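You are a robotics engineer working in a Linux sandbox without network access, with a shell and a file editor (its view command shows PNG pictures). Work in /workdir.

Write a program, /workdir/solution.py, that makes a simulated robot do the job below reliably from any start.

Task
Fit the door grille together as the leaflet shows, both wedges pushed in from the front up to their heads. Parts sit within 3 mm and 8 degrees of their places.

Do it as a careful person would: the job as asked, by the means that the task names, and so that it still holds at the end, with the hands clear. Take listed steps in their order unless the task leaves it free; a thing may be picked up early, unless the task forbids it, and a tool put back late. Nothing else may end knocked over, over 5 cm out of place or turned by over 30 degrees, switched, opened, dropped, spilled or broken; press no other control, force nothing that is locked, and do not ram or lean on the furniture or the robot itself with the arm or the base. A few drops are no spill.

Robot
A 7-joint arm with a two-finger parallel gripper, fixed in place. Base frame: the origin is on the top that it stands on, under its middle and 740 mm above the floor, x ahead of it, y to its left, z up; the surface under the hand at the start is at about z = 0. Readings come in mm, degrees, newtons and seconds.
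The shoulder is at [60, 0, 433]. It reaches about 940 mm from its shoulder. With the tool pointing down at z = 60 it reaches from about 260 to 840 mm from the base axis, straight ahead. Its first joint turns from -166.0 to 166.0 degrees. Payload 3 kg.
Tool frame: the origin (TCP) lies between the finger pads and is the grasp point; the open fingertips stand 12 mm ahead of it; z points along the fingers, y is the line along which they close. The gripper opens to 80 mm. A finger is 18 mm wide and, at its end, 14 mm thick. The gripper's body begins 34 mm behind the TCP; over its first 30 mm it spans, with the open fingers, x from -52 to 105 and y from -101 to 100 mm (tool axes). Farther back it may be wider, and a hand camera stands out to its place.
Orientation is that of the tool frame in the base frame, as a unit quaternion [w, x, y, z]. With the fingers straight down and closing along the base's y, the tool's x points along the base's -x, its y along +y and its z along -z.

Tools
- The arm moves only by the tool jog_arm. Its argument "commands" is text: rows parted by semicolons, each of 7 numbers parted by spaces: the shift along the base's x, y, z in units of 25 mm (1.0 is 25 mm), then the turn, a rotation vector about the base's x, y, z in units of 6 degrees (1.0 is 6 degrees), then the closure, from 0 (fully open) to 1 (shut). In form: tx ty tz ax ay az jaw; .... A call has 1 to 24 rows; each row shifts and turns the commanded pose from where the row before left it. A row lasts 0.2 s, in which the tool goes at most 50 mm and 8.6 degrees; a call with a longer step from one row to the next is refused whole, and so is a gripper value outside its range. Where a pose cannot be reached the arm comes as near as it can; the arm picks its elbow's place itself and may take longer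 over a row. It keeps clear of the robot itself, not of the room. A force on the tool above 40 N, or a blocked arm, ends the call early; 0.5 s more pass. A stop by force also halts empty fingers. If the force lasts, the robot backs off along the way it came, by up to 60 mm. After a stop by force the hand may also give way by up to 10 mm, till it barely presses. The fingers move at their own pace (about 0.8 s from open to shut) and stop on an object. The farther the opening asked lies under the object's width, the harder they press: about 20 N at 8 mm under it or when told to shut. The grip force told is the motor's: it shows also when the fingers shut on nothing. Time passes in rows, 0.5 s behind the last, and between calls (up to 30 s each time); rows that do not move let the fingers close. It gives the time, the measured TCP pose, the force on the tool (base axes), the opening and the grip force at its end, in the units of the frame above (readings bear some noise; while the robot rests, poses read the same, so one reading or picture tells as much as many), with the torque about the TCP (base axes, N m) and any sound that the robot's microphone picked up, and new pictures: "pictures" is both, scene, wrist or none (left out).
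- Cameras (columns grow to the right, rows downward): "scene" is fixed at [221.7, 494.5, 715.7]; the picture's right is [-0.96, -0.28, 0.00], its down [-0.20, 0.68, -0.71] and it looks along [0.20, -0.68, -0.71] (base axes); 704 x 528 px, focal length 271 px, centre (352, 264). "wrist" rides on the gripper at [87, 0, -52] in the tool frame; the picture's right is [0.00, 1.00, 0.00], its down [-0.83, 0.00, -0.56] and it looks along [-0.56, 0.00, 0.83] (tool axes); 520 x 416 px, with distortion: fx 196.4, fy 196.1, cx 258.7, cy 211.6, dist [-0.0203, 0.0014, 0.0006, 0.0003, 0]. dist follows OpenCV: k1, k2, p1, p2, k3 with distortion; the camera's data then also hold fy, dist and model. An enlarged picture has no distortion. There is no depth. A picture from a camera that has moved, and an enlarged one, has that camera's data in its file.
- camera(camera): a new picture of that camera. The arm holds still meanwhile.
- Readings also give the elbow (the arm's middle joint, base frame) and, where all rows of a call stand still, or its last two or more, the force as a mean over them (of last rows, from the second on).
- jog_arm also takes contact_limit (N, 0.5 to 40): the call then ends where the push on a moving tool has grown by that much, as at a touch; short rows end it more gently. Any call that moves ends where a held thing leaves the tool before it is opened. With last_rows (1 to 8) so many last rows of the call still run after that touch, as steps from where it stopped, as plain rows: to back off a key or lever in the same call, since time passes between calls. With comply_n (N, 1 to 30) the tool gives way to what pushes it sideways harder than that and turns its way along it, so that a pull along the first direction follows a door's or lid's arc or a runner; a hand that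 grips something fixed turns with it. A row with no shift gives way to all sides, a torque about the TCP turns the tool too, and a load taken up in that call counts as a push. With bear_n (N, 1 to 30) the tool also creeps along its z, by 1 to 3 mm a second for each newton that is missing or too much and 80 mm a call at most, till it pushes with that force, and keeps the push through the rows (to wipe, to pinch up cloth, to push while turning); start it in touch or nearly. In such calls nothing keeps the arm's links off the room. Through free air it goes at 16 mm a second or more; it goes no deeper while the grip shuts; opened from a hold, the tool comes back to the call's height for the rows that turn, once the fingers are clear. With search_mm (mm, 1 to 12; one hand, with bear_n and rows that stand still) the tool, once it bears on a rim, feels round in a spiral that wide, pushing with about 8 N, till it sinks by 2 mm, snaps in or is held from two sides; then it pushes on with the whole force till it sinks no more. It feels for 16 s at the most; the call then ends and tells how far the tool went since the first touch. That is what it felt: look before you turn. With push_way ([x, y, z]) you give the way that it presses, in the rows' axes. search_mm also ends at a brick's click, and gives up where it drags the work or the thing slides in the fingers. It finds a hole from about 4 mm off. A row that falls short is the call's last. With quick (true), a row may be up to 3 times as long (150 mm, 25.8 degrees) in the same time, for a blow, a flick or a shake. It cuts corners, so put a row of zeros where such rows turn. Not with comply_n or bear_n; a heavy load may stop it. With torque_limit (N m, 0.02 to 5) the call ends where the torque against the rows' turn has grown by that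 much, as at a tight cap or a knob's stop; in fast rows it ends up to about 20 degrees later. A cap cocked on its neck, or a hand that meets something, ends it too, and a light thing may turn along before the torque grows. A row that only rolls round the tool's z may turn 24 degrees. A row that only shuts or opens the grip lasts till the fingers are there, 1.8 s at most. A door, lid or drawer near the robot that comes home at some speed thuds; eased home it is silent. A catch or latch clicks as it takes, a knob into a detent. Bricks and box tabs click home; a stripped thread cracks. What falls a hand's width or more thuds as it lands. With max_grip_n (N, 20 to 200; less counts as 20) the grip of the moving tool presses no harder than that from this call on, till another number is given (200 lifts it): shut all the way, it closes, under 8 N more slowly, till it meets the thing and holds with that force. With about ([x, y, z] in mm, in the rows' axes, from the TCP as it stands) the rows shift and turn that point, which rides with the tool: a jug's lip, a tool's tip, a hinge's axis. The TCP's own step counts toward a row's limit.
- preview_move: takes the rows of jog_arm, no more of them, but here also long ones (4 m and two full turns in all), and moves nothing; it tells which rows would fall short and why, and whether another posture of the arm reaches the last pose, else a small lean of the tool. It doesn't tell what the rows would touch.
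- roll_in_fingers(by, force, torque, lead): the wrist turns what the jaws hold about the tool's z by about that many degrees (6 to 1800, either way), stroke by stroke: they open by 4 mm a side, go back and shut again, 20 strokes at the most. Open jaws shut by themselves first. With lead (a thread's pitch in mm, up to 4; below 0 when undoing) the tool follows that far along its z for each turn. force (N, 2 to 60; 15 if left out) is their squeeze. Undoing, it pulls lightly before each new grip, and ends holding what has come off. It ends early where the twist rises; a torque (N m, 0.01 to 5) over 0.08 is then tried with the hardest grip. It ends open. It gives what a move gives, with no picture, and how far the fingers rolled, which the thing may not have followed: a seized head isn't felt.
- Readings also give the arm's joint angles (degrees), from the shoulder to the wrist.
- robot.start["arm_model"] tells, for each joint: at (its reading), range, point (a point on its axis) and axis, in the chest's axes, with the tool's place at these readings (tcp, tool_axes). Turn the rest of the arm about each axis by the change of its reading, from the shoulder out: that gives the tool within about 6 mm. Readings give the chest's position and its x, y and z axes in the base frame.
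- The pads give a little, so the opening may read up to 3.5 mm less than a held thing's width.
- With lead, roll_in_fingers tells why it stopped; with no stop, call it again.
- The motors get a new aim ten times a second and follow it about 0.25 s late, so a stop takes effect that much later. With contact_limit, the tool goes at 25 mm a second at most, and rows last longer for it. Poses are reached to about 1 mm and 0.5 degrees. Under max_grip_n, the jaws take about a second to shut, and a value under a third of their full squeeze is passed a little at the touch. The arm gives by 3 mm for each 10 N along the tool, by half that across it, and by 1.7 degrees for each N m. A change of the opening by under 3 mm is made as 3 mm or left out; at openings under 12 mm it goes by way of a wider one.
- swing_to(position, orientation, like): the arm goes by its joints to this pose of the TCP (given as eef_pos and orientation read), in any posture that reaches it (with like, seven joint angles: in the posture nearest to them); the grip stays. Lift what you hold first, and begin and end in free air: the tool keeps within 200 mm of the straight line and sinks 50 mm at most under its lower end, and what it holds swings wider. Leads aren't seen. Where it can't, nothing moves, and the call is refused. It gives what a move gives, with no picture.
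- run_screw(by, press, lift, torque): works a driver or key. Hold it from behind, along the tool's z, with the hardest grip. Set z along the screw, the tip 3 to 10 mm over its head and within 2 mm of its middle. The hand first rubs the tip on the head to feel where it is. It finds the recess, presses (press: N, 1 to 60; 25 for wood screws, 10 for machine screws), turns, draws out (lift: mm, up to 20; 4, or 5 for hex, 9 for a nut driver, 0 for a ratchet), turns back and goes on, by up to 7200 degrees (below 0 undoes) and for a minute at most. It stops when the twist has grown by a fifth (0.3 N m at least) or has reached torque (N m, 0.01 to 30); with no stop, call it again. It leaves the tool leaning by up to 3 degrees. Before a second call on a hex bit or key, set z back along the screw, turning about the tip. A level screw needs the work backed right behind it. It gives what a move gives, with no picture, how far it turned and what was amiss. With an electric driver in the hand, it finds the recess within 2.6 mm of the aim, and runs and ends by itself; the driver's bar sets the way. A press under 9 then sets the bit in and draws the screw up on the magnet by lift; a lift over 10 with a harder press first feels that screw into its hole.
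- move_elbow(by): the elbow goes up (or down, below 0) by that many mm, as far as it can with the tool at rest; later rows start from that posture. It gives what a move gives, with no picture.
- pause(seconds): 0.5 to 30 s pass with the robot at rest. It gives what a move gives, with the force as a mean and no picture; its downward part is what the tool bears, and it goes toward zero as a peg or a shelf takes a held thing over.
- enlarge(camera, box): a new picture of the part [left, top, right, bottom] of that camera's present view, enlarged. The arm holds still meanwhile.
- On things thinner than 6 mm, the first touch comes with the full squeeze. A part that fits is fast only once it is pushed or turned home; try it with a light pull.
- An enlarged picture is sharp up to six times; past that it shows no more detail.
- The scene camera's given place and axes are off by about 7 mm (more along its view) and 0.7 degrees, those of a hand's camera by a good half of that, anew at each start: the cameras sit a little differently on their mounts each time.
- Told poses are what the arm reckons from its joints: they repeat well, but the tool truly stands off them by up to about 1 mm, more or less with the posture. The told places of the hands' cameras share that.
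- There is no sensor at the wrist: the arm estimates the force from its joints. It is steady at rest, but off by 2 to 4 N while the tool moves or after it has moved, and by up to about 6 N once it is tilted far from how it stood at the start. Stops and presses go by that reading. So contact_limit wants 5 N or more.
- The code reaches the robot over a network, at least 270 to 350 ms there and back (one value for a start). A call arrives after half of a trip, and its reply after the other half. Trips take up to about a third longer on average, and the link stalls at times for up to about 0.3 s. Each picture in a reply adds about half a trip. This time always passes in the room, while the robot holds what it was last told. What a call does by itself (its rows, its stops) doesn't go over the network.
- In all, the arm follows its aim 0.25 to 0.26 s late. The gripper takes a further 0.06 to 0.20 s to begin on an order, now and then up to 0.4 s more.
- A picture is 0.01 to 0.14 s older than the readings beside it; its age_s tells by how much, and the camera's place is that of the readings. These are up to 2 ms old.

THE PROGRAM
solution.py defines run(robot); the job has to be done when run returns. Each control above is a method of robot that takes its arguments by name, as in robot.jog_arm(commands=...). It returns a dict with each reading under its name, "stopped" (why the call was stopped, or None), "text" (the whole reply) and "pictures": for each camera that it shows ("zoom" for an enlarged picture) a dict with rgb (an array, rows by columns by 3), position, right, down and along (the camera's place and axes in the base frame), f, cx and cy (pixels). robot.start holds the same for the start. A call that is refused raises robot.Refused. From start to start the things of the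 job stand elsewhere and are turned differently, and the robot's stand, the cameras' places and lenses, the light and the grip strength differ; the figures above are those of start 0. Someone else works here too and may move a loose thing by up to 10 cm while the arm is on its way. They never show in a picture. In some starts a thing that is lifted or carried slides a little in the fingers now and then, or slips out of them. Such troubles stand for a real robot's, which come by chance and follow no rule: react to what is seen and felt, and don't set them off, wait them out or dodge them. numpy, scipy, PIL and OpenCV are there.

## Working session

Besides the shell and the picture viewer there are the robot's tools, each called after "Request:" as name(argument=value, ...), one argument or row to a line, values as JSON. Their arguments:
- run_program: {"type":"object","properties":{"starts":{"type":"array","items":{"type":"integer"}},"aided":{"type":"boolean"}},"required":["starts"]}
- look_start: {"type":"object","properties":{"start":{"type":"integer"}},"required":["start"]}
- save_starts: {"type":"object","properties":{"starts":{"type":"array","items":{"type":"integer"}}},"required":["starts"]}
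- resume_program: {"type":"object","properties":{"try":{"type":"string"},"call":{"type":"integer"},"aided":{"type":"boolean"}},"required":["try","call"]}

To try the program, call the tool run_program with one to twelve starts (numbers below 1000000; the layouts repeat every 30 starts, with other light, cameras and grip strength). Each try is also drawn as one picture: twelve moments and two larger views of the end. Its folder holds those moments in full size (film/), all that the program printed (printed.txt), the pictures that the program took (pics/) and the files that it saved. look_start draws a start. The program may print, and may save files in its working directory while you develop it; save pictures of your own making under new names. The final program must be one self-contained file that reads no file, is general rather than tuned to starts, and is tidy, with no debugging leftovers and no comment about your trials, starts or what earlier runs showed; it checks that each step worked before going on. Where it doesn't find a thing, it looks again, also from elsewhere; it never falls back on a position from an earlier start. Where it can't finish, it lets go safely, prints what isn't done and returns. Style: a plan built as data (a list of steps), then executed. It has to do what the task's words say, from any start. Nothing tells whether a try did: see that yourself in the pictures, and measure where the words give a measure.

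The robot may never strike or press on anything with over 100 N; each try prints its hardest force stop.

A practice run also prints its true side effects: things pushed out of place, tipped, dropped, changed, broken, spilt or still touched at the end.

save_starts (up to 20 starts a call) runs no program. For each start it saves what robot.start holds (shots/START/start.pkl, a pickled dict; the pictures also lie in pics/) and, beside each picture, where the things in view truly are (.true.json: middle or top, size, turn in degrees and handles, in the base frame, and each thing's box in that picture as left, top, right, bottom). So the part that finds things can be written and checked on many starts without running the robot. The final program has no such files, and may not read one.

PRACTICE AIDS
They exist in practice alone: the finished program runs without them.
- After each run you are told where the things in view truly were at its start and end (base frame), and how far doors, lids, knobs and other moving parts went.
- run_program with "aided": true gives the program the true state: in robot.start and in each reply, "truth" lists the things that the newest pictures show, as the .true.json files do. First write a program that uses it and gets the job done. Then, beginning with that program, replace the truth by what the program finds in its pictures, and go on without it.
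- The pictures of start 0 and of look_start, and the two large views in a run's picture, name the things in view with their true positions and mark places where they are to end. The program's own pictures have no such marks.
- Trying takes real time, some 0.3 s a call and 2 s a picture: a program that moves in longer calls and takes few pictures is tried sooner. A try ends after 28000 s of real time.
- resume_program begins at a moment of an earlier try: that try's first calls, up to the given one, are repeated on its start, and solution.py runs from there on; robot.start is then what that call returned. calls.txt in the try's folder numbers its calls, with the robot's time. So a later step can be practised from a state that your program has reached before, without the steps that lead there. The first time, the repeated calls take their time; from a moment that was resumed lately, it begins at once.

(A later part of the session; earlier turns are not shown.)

```bash
cd /workdir; cat src/a_geom.py src/b_shapes.py src/c_vision.py
```

```text
import math
from collections import Counter
from copy import copy
from dataclasses import dataclass, field, replace
from functools import cached_property
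from itertools import islice, pairwise, product, zip_longest

import cv2
import numpy as np
from scipy import ndimage
from scipy.spatial import ConvexHull, cKDTree
from scipy.spatial.transform import Rotation

# ---------------------------------------------------------------------------
# Rigid poses: 4 x 4 matrices, millimetres and degrees
# ---------------------------------------------------------------------------

X, Y, Z = np.eye(3)


def shift(x=0.0, y=0.0, z=0.0):
    T = np.eye(4)
    T[:3, 3] = x, y, z
    return T


def turn(axis, degrees=1.0):
    T = np.eye(4)
    T[:3, :3] = Rotation.from_rotvec(np.asarray(axis, float) * degrees, degrees=True).as_matrix()
    return T


def inv(T):
    out = np.eye(4)
    out[:3, :3] = T[:3, :3].T
    out[:3, 3] = -T[:3, :3].T @ T[:3, 3]
    return out


def apply(T, points):
    return np.asarray(points, float) @ T[:3, :3].T + T[:3, 3]


def unit(v):
    return v / np.maximum(np.linalg.norm(v, axis=-1, keepdims=True), 1e-9)


def twist(T):
    """A pose as six numbers: its shift and its rotation vector."""
    return np.r_[T[:3, 3], Rotation.from_matrix(T[:3, :3]).as_rotvec(degrees=True)]


def untwist(six):
    return shift(*six[:3]) @ turn(six[3:])


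def yaw_of(T):
    return math.degrees(math.atan2(T[1, 0], T[0, 0]))


def way_between(a, b):
    """The shift and the rotation vector, in the base's axes, that take pose a to pose b."""
    return np.r_[(b - a)[:3, 3], Rotation.from_matrix(b[:3, :3] @ a[:3, :3].T).as_rotvec(degrees=True)]


def apart(a, b):
    """How many millimetres and degrees lie between two poses."""
    return np.linalg.norm(way_between(a, b).reshape(2, 3), axis=1)


def angle(a, b):
    return math.degrees(math.acos(np.clip(unit(a) @ unit(b), -1, 1)))


# ---------------------------------------------------------------------------
# Shapes: edges to match with pictures, convex pieces that hide and block
# ---------------------------------------------------------------------------

def rect(sx, sy, z, x=0.0, y=0.0):
    return [(x + i * sx / 2, y + j * sy / 2, z) for i, j in ((1, -1), (1, 1), (-1, 1), (-1, -1))]


def circle(d, z, x=0.0, y=0.0, n=24):
    a = np.arange(n) * 2 * np.pi / n
    return np.c_[x + d / 2 * np.cos(a), y + d / 2 * np.sin(a), np.full(n, z)]


class Shape:
    """A rigid body, put together from lofted pieces and from outlines on their faces."""

    def __init__(self):
        self.edges = np.zeros((0, 4, 3))    # start, end and the normals of the two faces
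        self.pieces = []                    # corner points and planes of each convex piece
        self.skin = np.zeros((0, 2, 3))     # point and normal
        self.paint = np.zeros(0, int)       # colour class of each skin point

    def _add_edges(self, *columns):
        edges = np.stack(np.broadcast_arrays(*columns), -2).reshape(-1, 4, 3)
        self.edges = np.concatenate([self.edges, edges])

    def loft(self, rings, paint, at=np.eye(4), edged=True):
        """Joins cross sections, each listed anticlockwise, from the bottom up."""
        rings = apply(at, np.array(rings, float))
        after = np.roll(rings, -1, 1)
        side = unit(np.cross(after[1:] - rings[:-1], rings[1:] - after[:-1]))
        caps = [sign * unit(np.cross(rings[i], after[i]).sum(0)) for i, sign in ((0, -1), (-1, 1))]
        caps = [np.broadcast_to(c, rings[:1].shape) for c in caps]
        faces = np.concatenate([caps[0], side, caps[1]])
        if edged:
            self._add_edges(rings[:-1], rings[1:], np.roll(side, 1, 1), side)
            self._add_edges(rings, after, faces[:-1], faces[1:])
        for low, high in pairwise(rings):
            if abs((high - low).mean(0) @ caps[1][0, 0]) > 0.2:
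                corners = np.concatenate([low, high])
                self.pieces.append((corners, np.unique(ConvexHull(corners).equations.round(4), axis=0)))
        middles = rings.mean(1, keepdims=True) + 0 * rings
        lower = np.concatenate([middles[:1], rings])
        upper = np.concatenate([rings, middles[-1:]])
        self._add_skin(lower, upper, faces, paint)
        return self

    def _add_skin(self, lower, upper, normals, paint):
        quads = np.stack([lower, np.roll(lower, -1, 1), upper, np.roll(upper, -1, 1)], 2).reshape(-1, 4, 3)
        area = np.linalg.norm(np.cross(quads[:, 3] - quads[:, 0], quads[:, 2] - quads[:, 1]), axis=1) / 2
        which = np.searchsorted(np.cumsum(area), np.arange(4, area.sum(), 8))
        u, v = (0.1 + 0.8 * ((np.arange(len(which)) * k) % 1)[:, None] for k in (0.7549, 0.5698))
        q = quads[which]
        points = (q[:, 0] * (1 - u) + q[:, 1] * u) * (1 - v) + (q[:, 2] * (1 - u) + q[:, 3] * u) * v
        self.skin = np.concatenate([self.skin, np.stack([points, normals.reshape(-1, 3)[which]], 1)])
        self.paint = np.r_[self.paint, np.full(len(which), paint)]

    def box(self, sx, sy, z0, z1, paint, x=0.0, y=0.0, **how):
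        return self.loft([rect(sx, sy, z0, x, y), rect(sx, sy, z1, x, y)], paint, **how)

    def turned(self, profile, paint, **how):
        """A body of revolution from its (diameter, height) profile."""
        return self.loft([circle(d, z) for d, z in profile], paint, **how)

    def outline(self, points, normal, at=np.eye(4)):
        """The rim of a hole in a flat face."""
        points, normal = apply(at, points), at[:3, :3] @ normal
        self._add_edges(points, np.roll(points, -1, 0), normal, normal * (1 + 1e-3))
        return self

    @cached_property
    def corners(self):
        return np.concatenate([corners for corners, _ in self.pieces])

    @cached_property
    def bounds(self):
        return np.array([self.corners.min(0), self.corners.max(0)])

    @cached_property
    def middle(self):
        return self.bounds.mean(0)

    @cached_property
    def spheres(self):
        """Middle and radius of a ball around each piece."""
        return np.array([(*c.mean(0), np.linalg.norm(c - c.mean(0), axis=1).max()) for c, _ in self.pieces])

    @cached_property
    def cloud(self):
        """Points spread over the surface, with the outermost corners among them."""
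        spacing = 5 if np.ptp(self.bounds, axis=0).max() < 350 else 12
        points = np.concatenate([self.corners[ConvexHull(self.corners).vertices], self.corners, self.skin[:, 0]])
        return points[np.unique(np.round(points / spacing), axis=0, return_index=True)[1]]


# ---------------------------------------------------------------------------
# The kit. Each shape stands on its origin; the grille's front is the frame's -y
# ---------------------------------------------------------------------------

TABLE, WOOD, DARK, GREY, COPPER, BRASS, PAPER = range(7)
POST, PITCH = 102, 50                       # from the grille's middle to a post, and from picket to picket
BAR, LEDGE, SHOULDER, POST_TOP = 34, 113.4, 161.2, 194    # heights on the frame
RAIL = 8                                    # thickness of a rail


def frame_shape():
    shape = Shape().box(305.6, 70, -0.8, 9.6, WOOD).box(235.7, 27.9, 9.6, BAR, DARK)
    for side in (-1, 1):
        x = side * POST
        shape.box(11.9, 23.8, 9.6, 25.8, COPPER, x=side * 123.9)
        shape.loft([rect(sx, sy, z, x) for sx, sy, z in (
            (17.1, 17.1, BAR), (17.1, 17.1, LEDGE), (13.5, 13.5, LEDGE), (13.5, 13.5, SHOULDER),
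            (13.6, 7.9, SHOULDER), (13.6, 7.9, 187), (5, 3, POST_TOP))], DARK)
        for face in (-1, 1):
            slot = [(x + dx, face * 3.95, z) for dx, z in ((-3, 168.1), (3, 168.1), (3, 181.2), (-3, 181.2))]
            shape.outline(slot, face * Y)
    for k in (-1, 0, 1):
        shape.outline(circle(10.5, BAR, k * PITCH), Z)
    return shape


def rail_shape(width, post_hole, slots, paint):
    shape = Shape().box(236, width, 0, RAIL, paint)
    for z, normal in ((0, -Z), (RAIL, Z)):
        for k in (-1, 1):
            shape.outline(rect(15.5, post_hole, z, k * POST), normal)
        for k in (-1, 0, 1):
            shape.outline(circle(11.5, z, k * PITCH), normal)
        for k in slots:
            shape.outline(rect(11, 7, z, k * PITCH), normal)
    return shape


def picket_shape(paint):
    peg = [(8, 0), (10, 1.5), (10, 22)]
    return Shape().turned(peg, paint).turned([(10, 101.6), (10, 166), (2.6, 174)], paint)


def ring_shape():
    upright = shift(z=25.8) @ turn(X, 90)
    shape = Shape().turned([(35.3, -4.1), (37.3, -3.1), (37.3, 3.1), (35.3, 4.1)], COPPER, at=upright)
    hollow = np.linalg.norm(shape.skin[:, 0, ::2] - (0, 25.8), axis=1) < 15
    shape.skin, shape.paint = shape.skin[~hollow], shape.paint[~hollow]
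    for face in (-1, 1):
        shape.outline(circle(28.6, face * 4.1), face * Z, upright)
    return shape.box(18, 9.5, 7, 10, COPPER).loft([rect(8, 4, 0), rect(10, 6, 1.5), rect(10, 6, 7)], COPPER)


def wedge_shape():
    tongue = [rect(width, top - bottom, y, 0, -(top + bottom) / 2)
              for width, bottom, top, y in ((4.9, 0, 11.8, -5.3), (4.9, 0, 8, 20), (2, 1, 6, 25))]
    return Shape().box(12, 19.7, 0, 19, BRASS, y=-15.15).loft(tongue, BRASS, at=turn(X, -90))


def ball_shape():
    ball = [(21.6 * math.cos(a), 31.5 + 10.8 * math.sin(a)) for a in np.radians([*range(-60, 90, 15), 87])]
    return Shape().turned([(19, 0), (19, 18), (14.5, 18), *ball], BRASS)


def pads_shape():
    """The edges of the open finger tips that show best from the wrist, in the tool frame."""
    shape = Shape()
    for side in (-1, 1):
        shape.box(10, 6, -3, 7, DARK, y=side * 45, edged=False)
        for edge in (((8.75, 43, 9.67), (8.75, 51, 9.67)), ((8.75, 49.43, 8), (8.75, 49.43, -4)),
                     ((-8.75, 42, -5.5), (-8.75, 47, -5.5))):
            shape.outline(np.multiply(edge, (1, side, 1)), X)
    return shape


FRAME = frame_shape()
PADS = pads_shape()
RACK = Shape().box(149.5, 36, 0, 30, WOOD).box(190, 22, 0, 3, DARK)
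TRAY = Shape().box(120, 90, 0, 14, WOOD).box(160, 22, 0, 3, DARK)
REST = Shape().box(158, 15.5, 0, 6, WOOD).box(12, 105, 0, 12, WOOD, x=-85).box(12, 105, 0, 12, WOOD, x=85)
LEAFLET = Shape().loft([rect(420, 3, 0, y=-95), rect(420, 3, 265, y=53.5)], PAPER)
TWISTED = (picket_shape(DARK).box(11.9, 11.9, 22, 28, DARK).box(11.9, 11.9, 94, 101.6, DARK)
           .turned([(14, 28), (14, 94)], DARK, edged=False))
BEADED = picket_shape(GREY).turned([(15.9, 22), (15.9, 25.5), (11.9, 31), (11.9, 52.5), (20.9, 58.4), (20.9, 63.6),
                                    (11.9, 70.8), (11.9, 93.3), (15.9, 97.6), (15.9, 101.6)], GREY)
SLOTTED = rail_shape(24, 15.5, (-1.5, -0.5, 0.5, 1.5), GREY)
CAP = rail_shape(28, 9.3, (), DARK)
RING = ring_shape()
WEDGE = wedge_shape()
BALL = ball_shape()
BUD = Shape().turned([(19, 0), (19, 18), (15.3, 18), (10.5, 23.6), (15.7, 25.7), (19, 27), (17.8, 33), (10.2, 40.8),
                      (4, 44)], GREY)
STAND = (Shape().box(347, 347, 72, 100, DARK, x=-21.5, y=38.5).turned([(230, 0), (230, 72)], DARK)
         .turned([(190, 100), (190, 150), (130, 240), (130, 500)], PAPER, at=shift(45)))
BODY = Shape().turned([(190, 150), (190, 620)], PAPER, at=shift(45))     # the robot keeps its swings well off itself


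# ---------------------------------------------------------------------------
# Pictures and the fitting of shapes to them
# ---------------------------------------------------------------------------

PIXEL_ORIGIN = 0.5
EDGE_CONTRAST = 0.06
HUES = np.array([0, 1, 2, 2, 3, 4, 2])      # paints of one hue differ in brightness alone
COLOURS = np.array([                        # mean and spread of each paint's colour, relative to the table's
    [(-0.05, 0.00, 0.005), (0.22, 0.022, 0.030)],
    [(-0.29, 0.115, -0.045), (0.22, 0.040, 0.060)],
    [(-0.53, -0.035, 0.135), (0.20, 0.030, 0.040)],
    [(-0.28, -0.030, 0.100), (0.28, 0.030, 0.038)],
    [(-0.38, 0.29, 0.00), (0.25, 0.080, 0.100)],
    [(-0.15, 0.14, -0.27), (0.35, 0.050, 0.105)],
    [(0.12, -0.04, 0.10), (0.17, 0.030, 0.035)]], np.float32)


@dataclass(eq=False)
class Thing:
    """A shape at a pose. slack is how far the pose may be off, along and about the axes of pivot."""
    name: str
    shape: Shape
    pose: np.ndarray
    slack: tuple = (0, 0, 0, 0, 0, 0)
    pivot: np.ndarray = field(default_factory=lambda: np.eye(4))

    @property
    def middle(self):
        return apply(self.pose, self.shape.middle)

    @property
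    def corners(self):
        return apply(self.pose, self.shape.corners)

    @property
    def cloud(self):
        return apply(self.pose, self.shape.cloud)


@dataclass(eq=False)
class Mount:
    """How a camera truly sits, in the axes of its told place, and in what colour it shows the table."""
    slack: tuple
    pose: np.ndarray = field(default_factory=lambda: np.eye(4))
    table_colour: np.ndarray = None
    pivot: np.ndarray = field(default_factory=lambda: np.eye(4))


class View:
    """A picture, freed from distortion, with its camera. hand lists what of the robot is in view."""

    def __init__(self, picture, mount, hand=()):
        rgb = np.ascontiguousarray(picture["rgb"])
        self.f = np.array([picture["f"], picture.get("fy", picture["f"])], float)
        self.c = np.array([picture["cx"], picture["cy"]], float) - PIXEL_ORIGIN
        if picture.get("dist") is not None:
            K = np.array([[self.f[0], 0, self.c[0]], [0, self.f[1], self.c[1]], [0, 0, 1]])
            rgb = cv2.undistort(rgb, K, np.array(picture["dist"], float))
        self.rgb, self.mount, self.hand = rgb, mount, list(hand)
        self.size = np.array(rgb.shape[1::-1])
        self.told = shift(*picture["position"])
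        self.told[:3, :3] = Rotation.from_matrix(
            np.array([picture["right"], picture["down"], picture["along"]], float).T).as_matrix()
        self.tone = np.log(cv2.GaussianBlur(rgb.astype(np.float32), (0, 0), 0.8) + 25)

    @property
    def pose(self):
        return self.told @ self.mount.pose

    @property
    def colours(self):
        """Brightness, redness and blueness of each pixel."""
        red, green, blue = np.log(cv2.GaussianBlur(self.rgb.astype(np.float32), (0, 0), 0.8) + 10).transpose(2, 0, 1)
        return np.dstack([(red + green + blue) / 3, red - green, blue - green])

    @cached_property
    def paints(self):
        """For each paint a picture that tells, from 0 to 1, how well each pixel suits it."""
        colours = self.colours - self.mount.table_colour
        table = (np.abs(colours) < (0.4, 0.025, 0.035)).all(2)
        if table.mean() > 0.1:
            colours[..., 0] -= np.median(colours[table, 0])
        colours = colours.clip((-0.7, -1, -0.32), (1, 0.3, 1)).astype(np.float32)
        likeness = np.array([np.exp(-0.5 * (((colours - mean) / spread) ** 2).sum(2)) for mean, spread in COLOURS])
        rivals = np.tensordot(HUES[:, None] != HUES, likeness, 1)
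        return (likeness / (likeness + rivals + 0.03)).astype(np.float16)

    def index(self, points):
        """Row and column of the pixel that shows each point; those out of sight get the picture's border."""
        camera = np.c_[np.diag([*self.f, 0])[:, :2], [*self.c + 0.5, 1]] @ inv(self.pose)[:3]
        u, v, depth = np.tensordot(camera[:, :3].astype(np.float32), points.astype(np.float32), (1, -1)) + (
            camera[:, 3].astype(np.float32).reshape(3, *[1] * (points.ndim - 1)))
        depth = depth.clip(1e-3)
        return (v / depth).clip(0, self.size[1] - 1).astype(int), (u / depth).clip(0, self.size[0] - 1).astype(int)

    def unexplained(self, things):
        """A mask of the pixels that show none of these things, without the picture's border."""
        mask = np.pad(np.ones(self.size[::-1] - 4, np.uint8), 2)
        for thing in [*things, *self.hand]:
            for corners, _ in thing.shape.pieces:
                pixels, depth = self.project(apply(thing.pose, corners))
                if depth.min() > 5:
                    cv2.fillConvexPoly(mask, cv2.convexHull(pixels.round().astype(np.int32)), 0)
        return mask.astype(np.float32)

    def project(self, points):
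        local = apply(inv(self.pose), points)
        depth = np.maximum(local[..., 2:], 1e-3)
        return local[..., :2] / depth * self.f + self.c, depth[..., 0]

    def shows(self, pixels, margin=3):
        return ((pixels >= margin) & (pixels <= self.size - 1 - margin)).all(-1)

    def box_around(self, points):
        """The part of the picture to enlarge for these points, or None where they fill most of it."""
        pixels = self.project(points)[0].clip(0, self.size)
        share = max(((np.ptp(pixels, axis=0) + 16) / self.size).max(), 1 / 6)
        if share > 0.8:
            return None
        corner = ((pixels.min(0) + pixels.max(0) - share * self.size) / 2).clip(0, (1 - share) * self.size)
        return [round(v) for v in (*corner, *(corner + share * self.size))]

    def on_plane(self, pixels, z):
        rays = np.concatenate([(pixels - self.c) / self.f, np.ones_like(pixels[..., :1])], -1) @ self.pose[:3, :3].T
        return self.pose[:3, 3] + rays * ((z - self.pose[2, 3]) / np.minimum(rays[..., 2:], -1e-3))

    def hidden(self, points, things):
        """Which points have a piece of one of these things between them and the camera."""
        out = np.zeros(len(points), bool)
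        for thing in [*things, *self.hand]:
            back = inv(thing.pose)
            eye, ends = apply(back, self.pose[:3, 3]), apply(back, points)
            to_pieces, radii = thing.shape.spheres[:, :3] - eye, thing.shape.spheres[:, 3]
            grazed = (to_pieces ** 2).sum(1) - (unit(ends - eye) @ to_pieces.T) ** 2 < radii ** 2
            for k in np.flatnonzero(grazed.any(0)):
                near, planes = np.flatnonzero(grazed[:, k] & ~out), thing.shape.pieces[k][1]
                start = planes[:, :3] @ eye + planes[:, 3] + 0.3
                slope = (ends[near] - eye) @ planes[:, :3].T
                cut = -start / np.where(np.abs(slope) < 1e-9, 1e-9, slope)
                enter = np.where(slope < 0, cut, 0).max(1, initial=0)
                out[near] = enter < np.where(slope >= 0, cut, 1).min(1, initial=1)
        return out

    def contour(self, thing, others=(), spacing=5.0):
        """Evenly spread points on the edges of a thing that should show, with their directions.

        Both are in the thing's own frame; the third result tells which lie on its outline or round a hole."""
        a, b, n1, n2 = thing.shape.edges.transpose(1, 0, 2)
        to_eye = apply(inv(thing.pose), self.pose[:3, 3]) - a
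        s1, s2 = (n1 * to_eye).sum(1), (n2 * to_eye).sum(1)
        bend = (n1 * n2).sum(1)
        rim = ((s1 > 0) != (s2 > 0)) | ((s1 > 0) & (bend > 1.0005))
        live = np.flatnonzero(rim | ((s1 > 0) & (bend < 0.87)))
        sight = unit(to_eye[live])
        length = np.linalg.norm(np.cross(b[live] - a[live], sight), axis=1)
        length *= self.f[0] / np.linalg.norm(to_eye[live] - (b[live] - a[live]) / 2, axis=1)
        ends = np.cumsum(length)
        along = np.arange(spacing / 2, length.sum(), spacing)
        k = np.minimum(np.searchsorted(ends, along), len(live) - 1)
        part, k = 1 - (ends[k] - along) / length[k], live[k]
        points = a[k] + (b[k] - a[k]) * part[:, None]
        world = apply(thing.pose, points)
        keep = np.flatnonzero(self.shows(self.project(world)[0]))
        keep = keep[~self.hidden(world[keep], [thing, *others])]
        return points[keep], unit(b[k] - a[k])[keep], rim[k][keep]

    def across(self, points, directions):
        """Pixels of points on edges, and the picture's unit vectors across those edges."""
        pixels = self.project(points)[0]
        along = unit(self.project(points + 0.1 * directions)[0] - pixels)
        return pixels, along[:, ::-1] * (1, -1)

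    def nearest_edges(self, pixels, normals, reach):
        """Looks along each normal for the best edge: its offset in pixels and its strength (0 to 1)."""
        n = int(np.clip(np.ceil(np.max(reach)), 2, 40))
        steps = np.arange(-n - 2, n + 3)
        line = pixels[:, None] + normals[:, None] * steps[:, None]
        beside = (normals[:, ::-1] * (1.5, -1.5))[:, None]
        profile = sum(cv2.remap(self.tone, (line + k * beside).astype(np.float32), None, cv2.INTER_LINEAR,
                                borderMode=cv2.BORDER_REPLICATE) for k in (-1, 0, 1)) / 3
        slope = np.linalg.norm(profile[:, 2:] - profile[:, :-2], axis=2)
        left, mid, right = slope[:, :-2], slope[:, 1:-1], slope[:, 2:]
        offset = steps[2:-2] + 0.5 * (right - left) / np.maximum(2 * mid - left - right, 1e-6)
        strength = ((mid > left) & (mid >= right)) * mid ** 2 / (mid ** 2 + EDGE_CONTRAST ** 2)
        best = np.argmax(strength * np.exp(-2 * (offset / np.reshape(reach, (-1, 1))) ** 2), 1)
        rows = np.arange(len(best))
        return offset[rows, best].clip(-n, n), strength[rows, best]


def match(view, thing, others, reach_mm, spacing=5.0):
    """Pairs a thing's edges with a picture's: points, gradients, offsets (pixels) and weights."""
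    points, directions, _ = view.contour(thing, others, spacing)
    if not len(points):
        return None
    points = apply(thing.pose, points)
    pixels, normals = view.across(points, directions @ thing.pose[:3, :3].T)
    local = apply(inv(view.pose), points)
    scale = view.f[0] / local[:, 2]
    reach = np.maximum(reach_mm * scale, 1.5)
    offset, strength = view.nearest_edges(pixels, normals, reach)
    gradient = np.c_[normals, -(normals * local[:, :2]).sum(1) / local[:, 2]] * scale[:, None]
    weight = strength * np.maximum(1 - (offset / reach) ** 2, 0) ** 2
    return points, gradient @ view.pose[:3, :3].T, offset, weight


def jacobian(pose, points, gradient):
    """How the offsets change as a frame shifts along and turns about its own axes."""
    R = pose[:3, :3]
    return np.c_[gradient @ R, np.cross(points - pose[:3, 3], gradient) @ R * math.pi / 180]


def fit(things, views, others=(), mounts=(), reaches=(3, 2, 1.5, 1, 0.7, 0.5, 0.5), spacing=5.0):
    """Moves things, and the mounts given, within their slack until their edges lie on the pictures'."""
    free = [*things, *mounts]
    column = {id(item): 6 * i for i, item in enumerate(free)}
    origins = [item.pose @ item.pivot for item in free]
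    stiffness = 1 / np.maximum(np.concatenate([item.slack for item in free]), 1e-4) ** 2
    for reach in reaches:
        H = np.diag(stiffness)
        g = -stiffness * np.concatenate([twist(inv(o) @ item.pose @ item.pivot) for o, item in zip(origins, free)])
        for view in views:
            for thing in things:
                found = match(view, thing, [t for t in (*things, *others) if t is not thing], reach, spacing)
                if found is None:
                    continue
                points, gradient, offset, weight = found
                J = np.zeros((len(points), len(g)))
                J[:, column[id(thing)]:][:, :6] = jacobian(thing.pose @ thing.pivot, points, gradient)
                if view.mount in mounts:
                    J[:, column[id(view.mount)]:][:, :6] = -jacobian(view.pose @ view.mount.pivot, points, gradient)
                H += J.T @ (J * weight[:, None])
                g += J.T @ (offset * weight)
        for item, step in zip(free, np.linalg.solve(H, g).reshape(-1, 6)):
            item.pose = item.pose @ item.pivot @ untwist(step) @ inv(item.pivot)
```

```bash
cd /workdir; cat src/d_kin.py src/e_arm.py src/f_find.py
```

```text
# ---------------------------------------------------------------------------
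# The arm's joints
# ---------------------------------------------------------------------------

DOWN = np.diag([-1.0, 1.0, -1.0, 1.0])      # fingers straight down, camera towards the base's -x
WRIST = np.array([(-125, 52), (-165, 55), (-215, 56)])      # balls round the arm: place on the tool's z, radius
FOREARM = np.array([(0, 0, 58), (0, 45, 62), (0, 85, 62), (-60, 85, 52), (-120, 75, 52), (-70, 10, 52),
                    (-170, 35, 62), (-230, 0, 66), (-300, 0, 66)])  # places along joints 5 and 6, radius


class Chain:
    """Forward and inverse kinematics, with the upper arm and the forearm rolled as little as may be."""

    STIFF = np.array([0, 0, 4, 0, 1, 0, 0])

    def __init__(self, start):
        model = start["arm_model"]
        chest = shift(*start["chest position"])
        chest[:3, :3] = np.transpose(start["chest axes"])
        tool = shift(*model["tcp"])
        tool[:3, :3] = Rotation.from_matrix(np.transpose(model["tool_axes"])).as_matrix()
        self.tool = chest @ tool
        self.at = np.array(model["at"], float)
        self.points = apply(chest, model["point"])
        self.axes = unit(np.array(model["axis"], float) @ chest[:3, :3].T)
        self.cross = np.array([np.cross(np.eye(3), axis) for axis in self.axes])
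        self.low, self.high = np.transpose(model["range"]) + [[8, 5, 8, 34, 8, 8, 10], [-8, -5, -8, -2, -8, -8, -10]]

    def forward(self, joints):
        """The tool's pose, and a point on each joint's axis with its direction."""
        change = np.radians(joints - self.at)[:, None, None]
        turns = np.eye(3) + np.sin(change) * self.cross + (1 - np.cos(change)) * (self.cross @ self.cross)
        T, step, points, axes = np.eye(4), np.eye(4), np.empty((7, 3)), np.empty((7, 3))
        for i, (R, point, axis) in enumerate(zip(turns, self.points, self.axes)):
            points[i], axes[i] = T[:3, :3] @ point + T[:3, 3], T[:3, :3] @ axis
            step[:3, :3], step[:3, 3] = R, point - R @ point
            T = T @ step
        return T @ self.tool, points, axes

    def solve(self, pose, near=None):
        """Joint angles that reach a pose, or None. With near, the solution next to that posture."""
        if near is None:
            wrist = apply(pose, [0, 0, -200]) - self.points[0]
            joints = np.array([math.degrees(math.atan2(wrist[1], wrist[0])), 15, 0, 120, 0, 45, 0])
            left = inv(self.forward(joints)[0]) @ pose
            joints[6] = math.degrees(math.atan2(left[1, 0] - left[0, 1], left[0, 0] + left[1, 1]))
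        else:
            joints = np.array(near, float)
        for _ in range(30):
            tool, points, axes = self.forward(joints)
            miss = np.r_[(pose - tool)[:3, 3] / 300, Rotation.from_matrix((pose @ tool.T)[:3, :3]
                         - np.outer(pose[:3, 3], tool[:3, 3])).as_rotvec()]
            J = np.c_[np.cross(axes, tool[:3, 3] - points) / 300, axes].T
            u, gains, v = np.linalg.svd(J)
            step = np.degrees((miss @ u * gains / (gains ** 2 + 1e-4)) @ v[:6])
            step -= v[6] * (v[6] @ (self.STIFF * (joints + step))) / (v[6] @ (self.STIFF * v[6]) + 0.2)
            if np.abs(miss).max() < 2e-4 and np.abs(step).max() < 0.3:
                if near is None:
                    joints[6] = (joints[6] - self.low[6] + 20) % 360 + self.low[6] - 20
                return joints if ((joints >= self.low) & (joints <= self.high)).all() else None
            joints += step * min(1, 30 / np.abs(step).max())
        return None


def hand_boxes(opening):
    """The hand as boxes in the tool frame: lower and upper corners."""
    w = opening / 2
    fingers = [[(-9, w, -7), (9, w + 14.5, 12)], [(-10.5, w, -20), (10.5, w + 20, -7)],
               [(-11, w, -34), (11, w + 26, -20)]]
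    mirrored = [[(low[0], -high[1], low[2]), (high[0], -low[1], high[2])] for low, high in fingers]
    body = [[(-23, -104, -100), (23, 104, -32)], [(-31, -100, -102), (31, 100, -55)],
            [(-53, -28, -92), (0, 28, -47)], [(87, -21, -80), (112, 21, -39)],
            [(69, -21, -90), (100, 21, -51)], [(0, -12, -108), (90, 12, -66)], [(-26, -95, -145), (26, 95, -100)]]
    return np.array(fingers + mirrored + body, float)


def hand_shape(opening):
    shape = Shape()
    for low, high in hand_boxes(opening)[:7]:
        shape.box(*(high - low + 1)[:2], low[2], high[2] + 0.5, DARK, *((high + low) / 2)[:2], edged=False)
    return shape


def box_gaps(points, boxes):
    """For each box, how far it stays from the nearest of these points (40 mm at most)."""
    points = points[((points > boxes[:, 0].min(0) - 40) & (points < boxes[:, 1].max(0) + 40)).all(1)]
    outside = np.abs(points[:, None] - boxes.mean(1)) - (boxes[:, 1] - boxes[:, 0]) / 2
    return (np.linalg.norm(np.maximum(outside, 0), axis=2) + np.minimum(outside.max(2), 0)).min(0, initial=40)


def between(a, b, spacing):
    """Poses along the straight way from a to b."""
    way = way_between(a, b)
    count = math.ceil((apart(a, b) * (1, 2)).max() / spacing) + 1
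    return [shift(*(a[:3, 3] + k * way[:3])) @ turn(way[3:], k) @ shift(*-a[:3, 3]) @ a
            for k in np.linspace(0, 1, count)]


class Room:
    """Everything the arm has to keep off: points on things, and planes such as the table top."""

    LEAST = np.array([0.5, 0.5, 1.0])       # gaps that the fingers, the hand's body and a load must keep

    def __init__(self, chain, cloud, planes):
        self.chain, self.cloud, self.tree, self.planes = chain, cloud, cKDTree(cloud), np.array(planes, float)

    def box_gaps(self, pose, boxes):
        normals, offsets = self.planes[:, :3], self.planes[:, 3]
        to_planes = (apply(pose, boxes.mean(1)) @ normals.T + offsets
                     - (boxes[:, 1] - boxes[:, 0]) / 2 @ np.abs(normals @ pose[:3, :3]).T)
        return np.minimum(box_gaps(apply(inv(pose), self.cloud), boxes), to_planes.min(1))

    def gaps(self, pose, opening, load=None):
        """How far the fingers, the hand's body and a load, given in the tool frame, stay from everything."""
        hand = self.box_gaps(pose, hand_boxes(opening))
        carried = 40 if load is None else self.box_gaps(pose @ load.pose, load.shape.bounds[None])[0]
        return np.array([hand[:6].min(), hand[6:].min(), carried])

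    def links_gap(self, joints):
        tool, points, axes = self.chain.forward(joints)
        centres = np.concatenate([apply(tool, WRIST[:, :1] * Z), points[4] + FOREARM[:, :2] @ axes[4:6]])
        room = np.c_[self.tree.query(centres)[0], centres @ self.planes[:, :3].T + self.planes[:, 3]]
        return (room.min(1) - np.r_[WRIST[:, 1], FOREARM[:, 2]]).min()

    def toll(self, poses, opening, load=None, least=LEAST, joints=None):
        """How awkward it is to pass through these poses in straight lines: infinite where it can't be done."""
        gaps, bend = np.full(3, 40.0), 0.0
        for pose in (poses[-1], *(p for a, b in pairwise(poses) for p in between(a, b, 12))):
            gaps = np.minimum(gaps, self.gaps(pose, opening, load))
            if (gaps < least).any():
                return math.inf
        for pose in poses:
            before, joints = joints, self.chain.solve(pose, joints)
            if joints is None or self.links_gap(joints) < 0:
                return math.inf
            bend = max(bend, abs(joints[4]) - 50, 2 * abs(joints[2]) - 50,
                       0 if before is None else 2 * np.abs(joints - before).max() - 50)
        return ((3, 14) - gaps[:2]).clip(0) @ (0.3, 0.2) + ((1, 4) - gaps[:2]).clip(0) @ (6, 2) + bend / 15

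    def swing_is_free(self, first, last, opening, load=None):
        """Whether the joints can go straight from one posture to the other."""
        path = np.linspace(first, last, int((np.abs(last - first) * (4, 4, 4, 4, 2, 2, 1)).max() / 9) + 2)
        margins = 16 + 14 * np.sin(np.linspace(0, np.pi, len(path))) * min(1, len(path) / 12)
        return all(self.gaps(self.chain.forward(joints)[0], opening, load).min() >= margin
                   and self.links_gap(joints) >= 5 for joints, margin in zip(path, margins))


# ---------------------------------------------------------------------------
# Moving the arm and taking pictures
# ---------------------------------------------------------------------------

EMPTY = 2.0                                 # an opening under which the fingers hold nothing


class Setback(Exception):
    """A move or a check went wrong; the step has to be looked at anew."""


class Arm:
    """The robot's calls in terms of poses. aim is the commanded pose, pose the measured one."""

    def __init__(self, robot):
        self.robot, self.chain = robot, Chain(robot.start)
        self.mount = Mount((4, 4, 4, 0.5, 0.5, 0.5))
        self.opening = 80.0
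        self.note(robot.start)
        self.aim = self.pose
        self.lens = View(robot.start["pictures"]["wrist"], self.mount)
        self.camera_readings = [twist(inv(self.pose) @ self.lens.told)]

    @property
    def camera(self):
        """The wrist camera's told place in the tool frame."""
        return untwist(np.median(self.camera_readings, 0))

    @property
    def span(self):
        """How far the fingers stand apart."""
        return max(self.opening, self.width)

    @property
    def lag(self):
        """Where the aim lies as seen from the measured pose; it stays about the same while the arm goes on."""
        return inv(self.pose) @ self.aim

    def note(self, reply):
        """Takes over a reply's readings; tells whether the call ran to its end."""
        self.pose = shift(*reply["eef_pos"])
        self.pose[:3, :3] = Rotation.from_quat(np.roll(reply["orientation"], -1)).as_matrix()
        self.joints, self.width = np.array(reply["joint angles"], float), reply["grip_width"]
        self.force = np.array(reply["ft_force"], float)
        if reply["stopped"]:
            self.aim = self.pose
            if "left the tool" in reply["stopped"]:
                raise Setback("it has left the fingers")
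        return not reply["stopped"]

    def rows(self, steps):
        return ";".join(" ".join(f"{v:.5f}" for v in (*step[:3] / 25, *step[3:] / 6, 1 - self.opening / 80))
                        for step in steps)

    def jog(self, steps, **options):
        return all(self.note(self.robot.jog_arm(commands=self.rows(steps[i:i + 24]), pictures="none", **options))
                   for i in range(0, len(steps), 24))

    def line(self, *goals, pace=25.0, **options):
        """Goes straight from pose to pose, pace mm a row; tells whether it got there unhindered."""
        steps = []
        for goal in goals:
            count = max(1, math.ceil((apart(self.aim, goal) / (pace, 5)).max()))
            steps += [way_between(self.aim, goal) / count] * count
            self.aim = goal
        return self.jog(steps, **options)

    def reaches(self, *goals):
        """Whether the robot itself expects to get through these poses."""
        steps = [way_between(a, b) for a, b in pairwise([self.aim, *goals])]
        return "fall short" not in self.robot.preview_move(commands=self.rows(steps))["text"]

    def swing(self, first, last):
        """Goes by the joints from one posture to another, or along the same way by short straight lines."""
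        goal = self.chain.forward(last)[0]
        quaternion = np.roll(Rotation.from_matrix(goal[:3, :3]).as_quat(), 1)
        try:
            reply = self.robot.swing_to(position=goal[:3, 3].tolist(), orientation=quaternion.tolist(),
                                        like=last.tolist())
        except self.robot.Refused:
            postures = np.linspace(first, last, 2 + int(np.abs(last - first).max() / 10))
            return self.line(*(self.chain.forward(joints)[0] for joints in postures[1:]))
        self.aim = goal
        return self.note(reply)

    def jaws(self, opening):
        if opening != self.opening:
            self.opening = float(opening)
            self.jog([np.zeros(6)])

    def wait(self):
        self.note(self.robot.pause(seconds=1.5))

    def view(self, points=None):
        """A picture from the wrist, enlarged to the part that shows these points if that gains anything."""
        box = None
        if points is not None:
            self.lens.told = self.pose @ self.camera
            box = self.lens.box_around(points)
        reply = self.robot.camera(camera="wrist") if box is None else self.robot.enlarge(camera="wrist", box=box)
        view = View(reply["pictures"]["wrist" if box is None else "zoom"], self.mount)
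        self.camera_readings.append(twist(inv(self.pose) @ view.told))
        self.pose = view.told @ inv(self.camera)
        view.hand = [Thing("hand", hand_shape(self.width), self.pose)]
        return view

    def pad_views(self):
        """Pictures of the open finger tips, with the camera placed in the tool frame."""
        views = [self.view(apply(self.pose, corners * (2, 1, 2))) for corners, _ in PADS.pieces]
        for view in views:
            view.told, view.hand = self.camera, []
        return views

    def facing(self, point, distance, yaw, tilt):
        """The tool pose from which the wrist camera looks at a point."""
        pose = turn(Z, yaw) @ turn(Y, tilt) @ DOWN
        return shift(*(point - apply(pose @ self.camera, Z * distance))) @ pose


# ---------------------------------------------------------------------------
# Finding things anywhere in a picture
# ---------------------------------------------------------------------------

HOPS = [shift(*3 * sign * axis) for axis in (X, Y) for sign in (1, -1)]


class Rest:
    """A way in which a shape may stand or lie, at some height over the table.

    period is the turn about the vertical after which it looks the same, lean how far it may be tilted."""

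    def __init__(self, shape, period, rotation=np.eye(4), height=0.0, lean=0.1):
        corners = apply(rotation, shape.corners)
        self.shape, self.period, self.height, self.lean = shape, period, height, lean
        self.pose = shift(*-(corners.min(0) + corners.max(0))[:2] / 2, height - corners[:, 2].min()) @ rotation
        self.span = np.linalg.norm(apply(self.pose, shape.corners)[:, :2], axis=1).max()
        self.step = float(np.clip(self.span / 25, 2.5, 8))

    def thing(self, name, place):
        """The shape resting at a place on the table, free to slide and turn there."""
        slack = (5, 5, 0.02 + (self.lean > 1), self.lean, self.lean, 10 if self.period else 0)
        return Thing(name, self.shape, place @ self.pose, slack, inv(self.pose))

    @cached_property
    def marks(self):
        """Points of the shape that show from above, their paints, and points just beside it."""
        skin = self.shape.skin
        upward = skin[:, 1] @ self.pose[2, :3]
        shows = upward > -0.2
        for _, planes in self.shape.pieces:
            shows &= (skin.sum(1) @ planes[:, :3].T + planes[:, 3]).max(1) > 0
        weight = np.cumsum(shows * (upward + 0.5))
        chosen = np.searchsorted(weight, np.linspace(0.005, 0.995, 80) * weight[-1])
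        corners = apply(self.pose, self.shape.corners)
        hull = corners[ConvexHull(corners[:, :2]).vertices]
        way = np.r_[0, np.cumsum(np.linalg.norm((np.roll(hull, -1, 0) - hull)[:, :2], axis=1))]
        at = np.linspace(0, way[-1], 36, endpoint=False)
        rim = np.transpose([np.interp(at, way[:-1], column, period=way[-1]) for column in hull.T])
        outward = unit(np.cross(np.roll(rim, -1, 0) - np.roll(rim, 1, 0), Z))
        return apply(self.pose, skin[chosen, 0]), self.shape.paint[chosen], rim + (1.5 + 1.2 * self.step) * outward


def grid(centre, radius, step):
    """Points on a level disc."""
    offsets = np.mgrid[-radius:radius + 1:step, -radius:radius + 1:step, 0:1].reshape(3, -1).T
    return centre + offsets[np.linalg.norm(offsets, axis=1) <= radius]


def commonest_colours(view, points):
    """Up to three colours that cover the most of these points."""
    pixels = view.project(points)[0]
    u, v = pixels[view.shows(pixels)].round().astype(int).T
    colours, found = view.colours[v, u], []
    while len(found) < 3 and len(colours) > 20:
        distance = (((colours[:, None] - colours[::4]) / (0.15, 0.015, 0.02)) ** 2).sum(2)
        alike = distance[:, (distance < 1).sum(0).argmax()] < 5
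        found.append(np.median(colours[alike], 0))
        colours = colours[~alike]
    return found


def proposals(views, things, rest, places, heading):
    """Scores and places on the table where a resting shape's paints suit what the things leave unexplained."""
    points, paints, beside = rest.marks
    main = np.bincount(paints).argmax()
    masks = [view.unexplained(things) for view in views]
    probes = points[paints == main]
    probes = probes[np.argsort(np.linalg.norm(probes[:, :2], axis=1))[:2]]
    probes = np.concatenate([apply(turn(Z, yaw), probes) for yaw in range(0, 360, 90)])
    seen, suits = np.zeros((2, len(views), len(places)))
    for k, (view, mask) in enumerate(zip(views, masks)):
        near = view.shows(view.project(places + Z * probes[0, 2])[0], -40)
        at = view.index(places[near, None] + probes)
        seen[k, near], suits[k, near] = mask[at].max(1), (view.paints[main] * mask)[at].max(1)
    keep = suits.sum(0) > 0.35 * seen.sum(0)
    places, seen = places[keep], seen[:, keep] > 0
    turns = math.ceil(math.radians(rest.period) * rest.span / (2 * rest.step)) or 1
    yaws = heading + np.linspace(0, rest.period, turns, endpoint=False)
    sums = np.zeros((4, len(places), turns))
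    for view, mask, near in zip(views, masks, seen):
        inside, outside = view.paints * mask, (0.25 * view.paints[TABLE] - 0.5 * view.paints[main]) * mask
        for k, yaw in enumerate(yaws):
            on, off = (view.index(places[near, None] + apply(turn(Z, yaw), p)) for p in (points, beside))
            sums[:, near, k] += [values.mean(1) for values in (inside[(paints, *on)], mask[on], outside[off], mask[off])]
    scores = sums[0] / (sums[1] + 0.15) + sums[2] / (sums[3] + 0.15)
    best = scores.max(1)
    while best.max(initial=0) > 0.25:
        i = best.argmax()
        yield scores[i].max(), shift(*places[i]) @ turn(Z, yaws[scores[i].argmax()])
        distance = np.linalg.norm(places - places[i], axis=1)
        best -= (distance < 6 + 1.5 * rest.step) + 0.03 * (distance < 50)


def support(view, thing, others):
    """How well a picture bears out a thing's edges and its paints (0 to 1), and how much of it shows."""
    every = 1 + len(thing.shape.skin) // 500
    skin, paints = thing.shape.skin[::every], thing.shape.paint[::every]
    points = apply(thing.pose, skin[:, 0])
    pixels = view.project(points)[0]
    if not view.shows(pixels).any():
        return 0.0, 0.0, 0.0
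    facing = (unit(view.pose[:3, 3] - points) * (skin[:, 1] @ thing.pose[:3, :3].T)).sum(1).clip(0)
    facing *= ~view.hidden(points, [thing])
    seen = facing * view.shows(pixels) * ~view.hidden(points, others)
    edges, directions, rim = view.contour(thing, others, 3.0)
    if rim.sum() < 6 or not seen.any():
        return 0.0, 0.0, 0.0
    edges = apply(thing.pose, edges[rim])
    edge_pixels, normals = view.across(edges, directions[rim] @ thing.pose[:3, :3].T)
    reach = np.maximum(1.3 * view.f[0] / view.project(edges)[1], 1.8)
    offset, strength = view.nearest_edges(edge_pixels, normals, reach)
    borne = strength * np.maximum(1 - (offset / reach) ** 2, 0)
    facing_each_way = (normals @ circle(2, 0, n=24)[:12, :2].T) ** 4
    weakest = ((borne @ facing_each_way + 2 * borne.mean()) / (facing_each_way.sum(0) + 2)).min()
    return ((borne.mean() + weakest) / 2,
            view.paints[(paints, *view.index(points))] @ seen / seen.sum(), seen.sum() / facing.sum())


def verdict(thing, views, others):
    """How well several pictures bear a thing out (0 to 1); None if too little of it shows."""
    edges, paints, seen = np.transpose([support(view, thing, others) for view in views])
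    return np.average(edges * paints, weights=seen ** 2) if seen.sum() > 0.35 else None


def settle(thing, views, others, reach, hops=()):
    """Fits a thing, also from starts some hops aside (in the axes of its pivot); returns the best verdict."""
    def attempt(pose, reaches):
        trial = replace(thing, pose=pose)
        fit([trial], views, others, reaches=reaches)
        return verdict(trial, views, others) or 0.0, trial.pose

    score, thing.pose = attempt(thing.pose, np.geomspace(reach, 1, 5))
    for _ in range(3):
        trials = [attempt(thing.pose @ thing.pivot @ hop @ inv(thing.pivot), (2, 1.4, 1)) for hop in hops]
        better, pose = max(trials, key=lambda trial: trial[0], default=(0, None))
        if better < 1.04 * score + 0.01:
            break
        score, thing.pose = better, pose
    return score


def overlaps(thing, other):
    """Whether a good part of a thing lies inside another."""
    if np.linalg.norm(thing.middle - other.middle) > sum(np.linalg.norm(np.ptp(t.shape.bounds, axis=0)) / 2
                                                        for t in (thing, other)):
        return False
    points = apply(inv(other.pose), thing.cloud)
    inside = [(points @ planes[:, :3].T + planes[:, 3]).max(1) < 0.5 for _, planes in other.shape.pieces]
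    return np.any(inside, 0).mean() > 0.25
```

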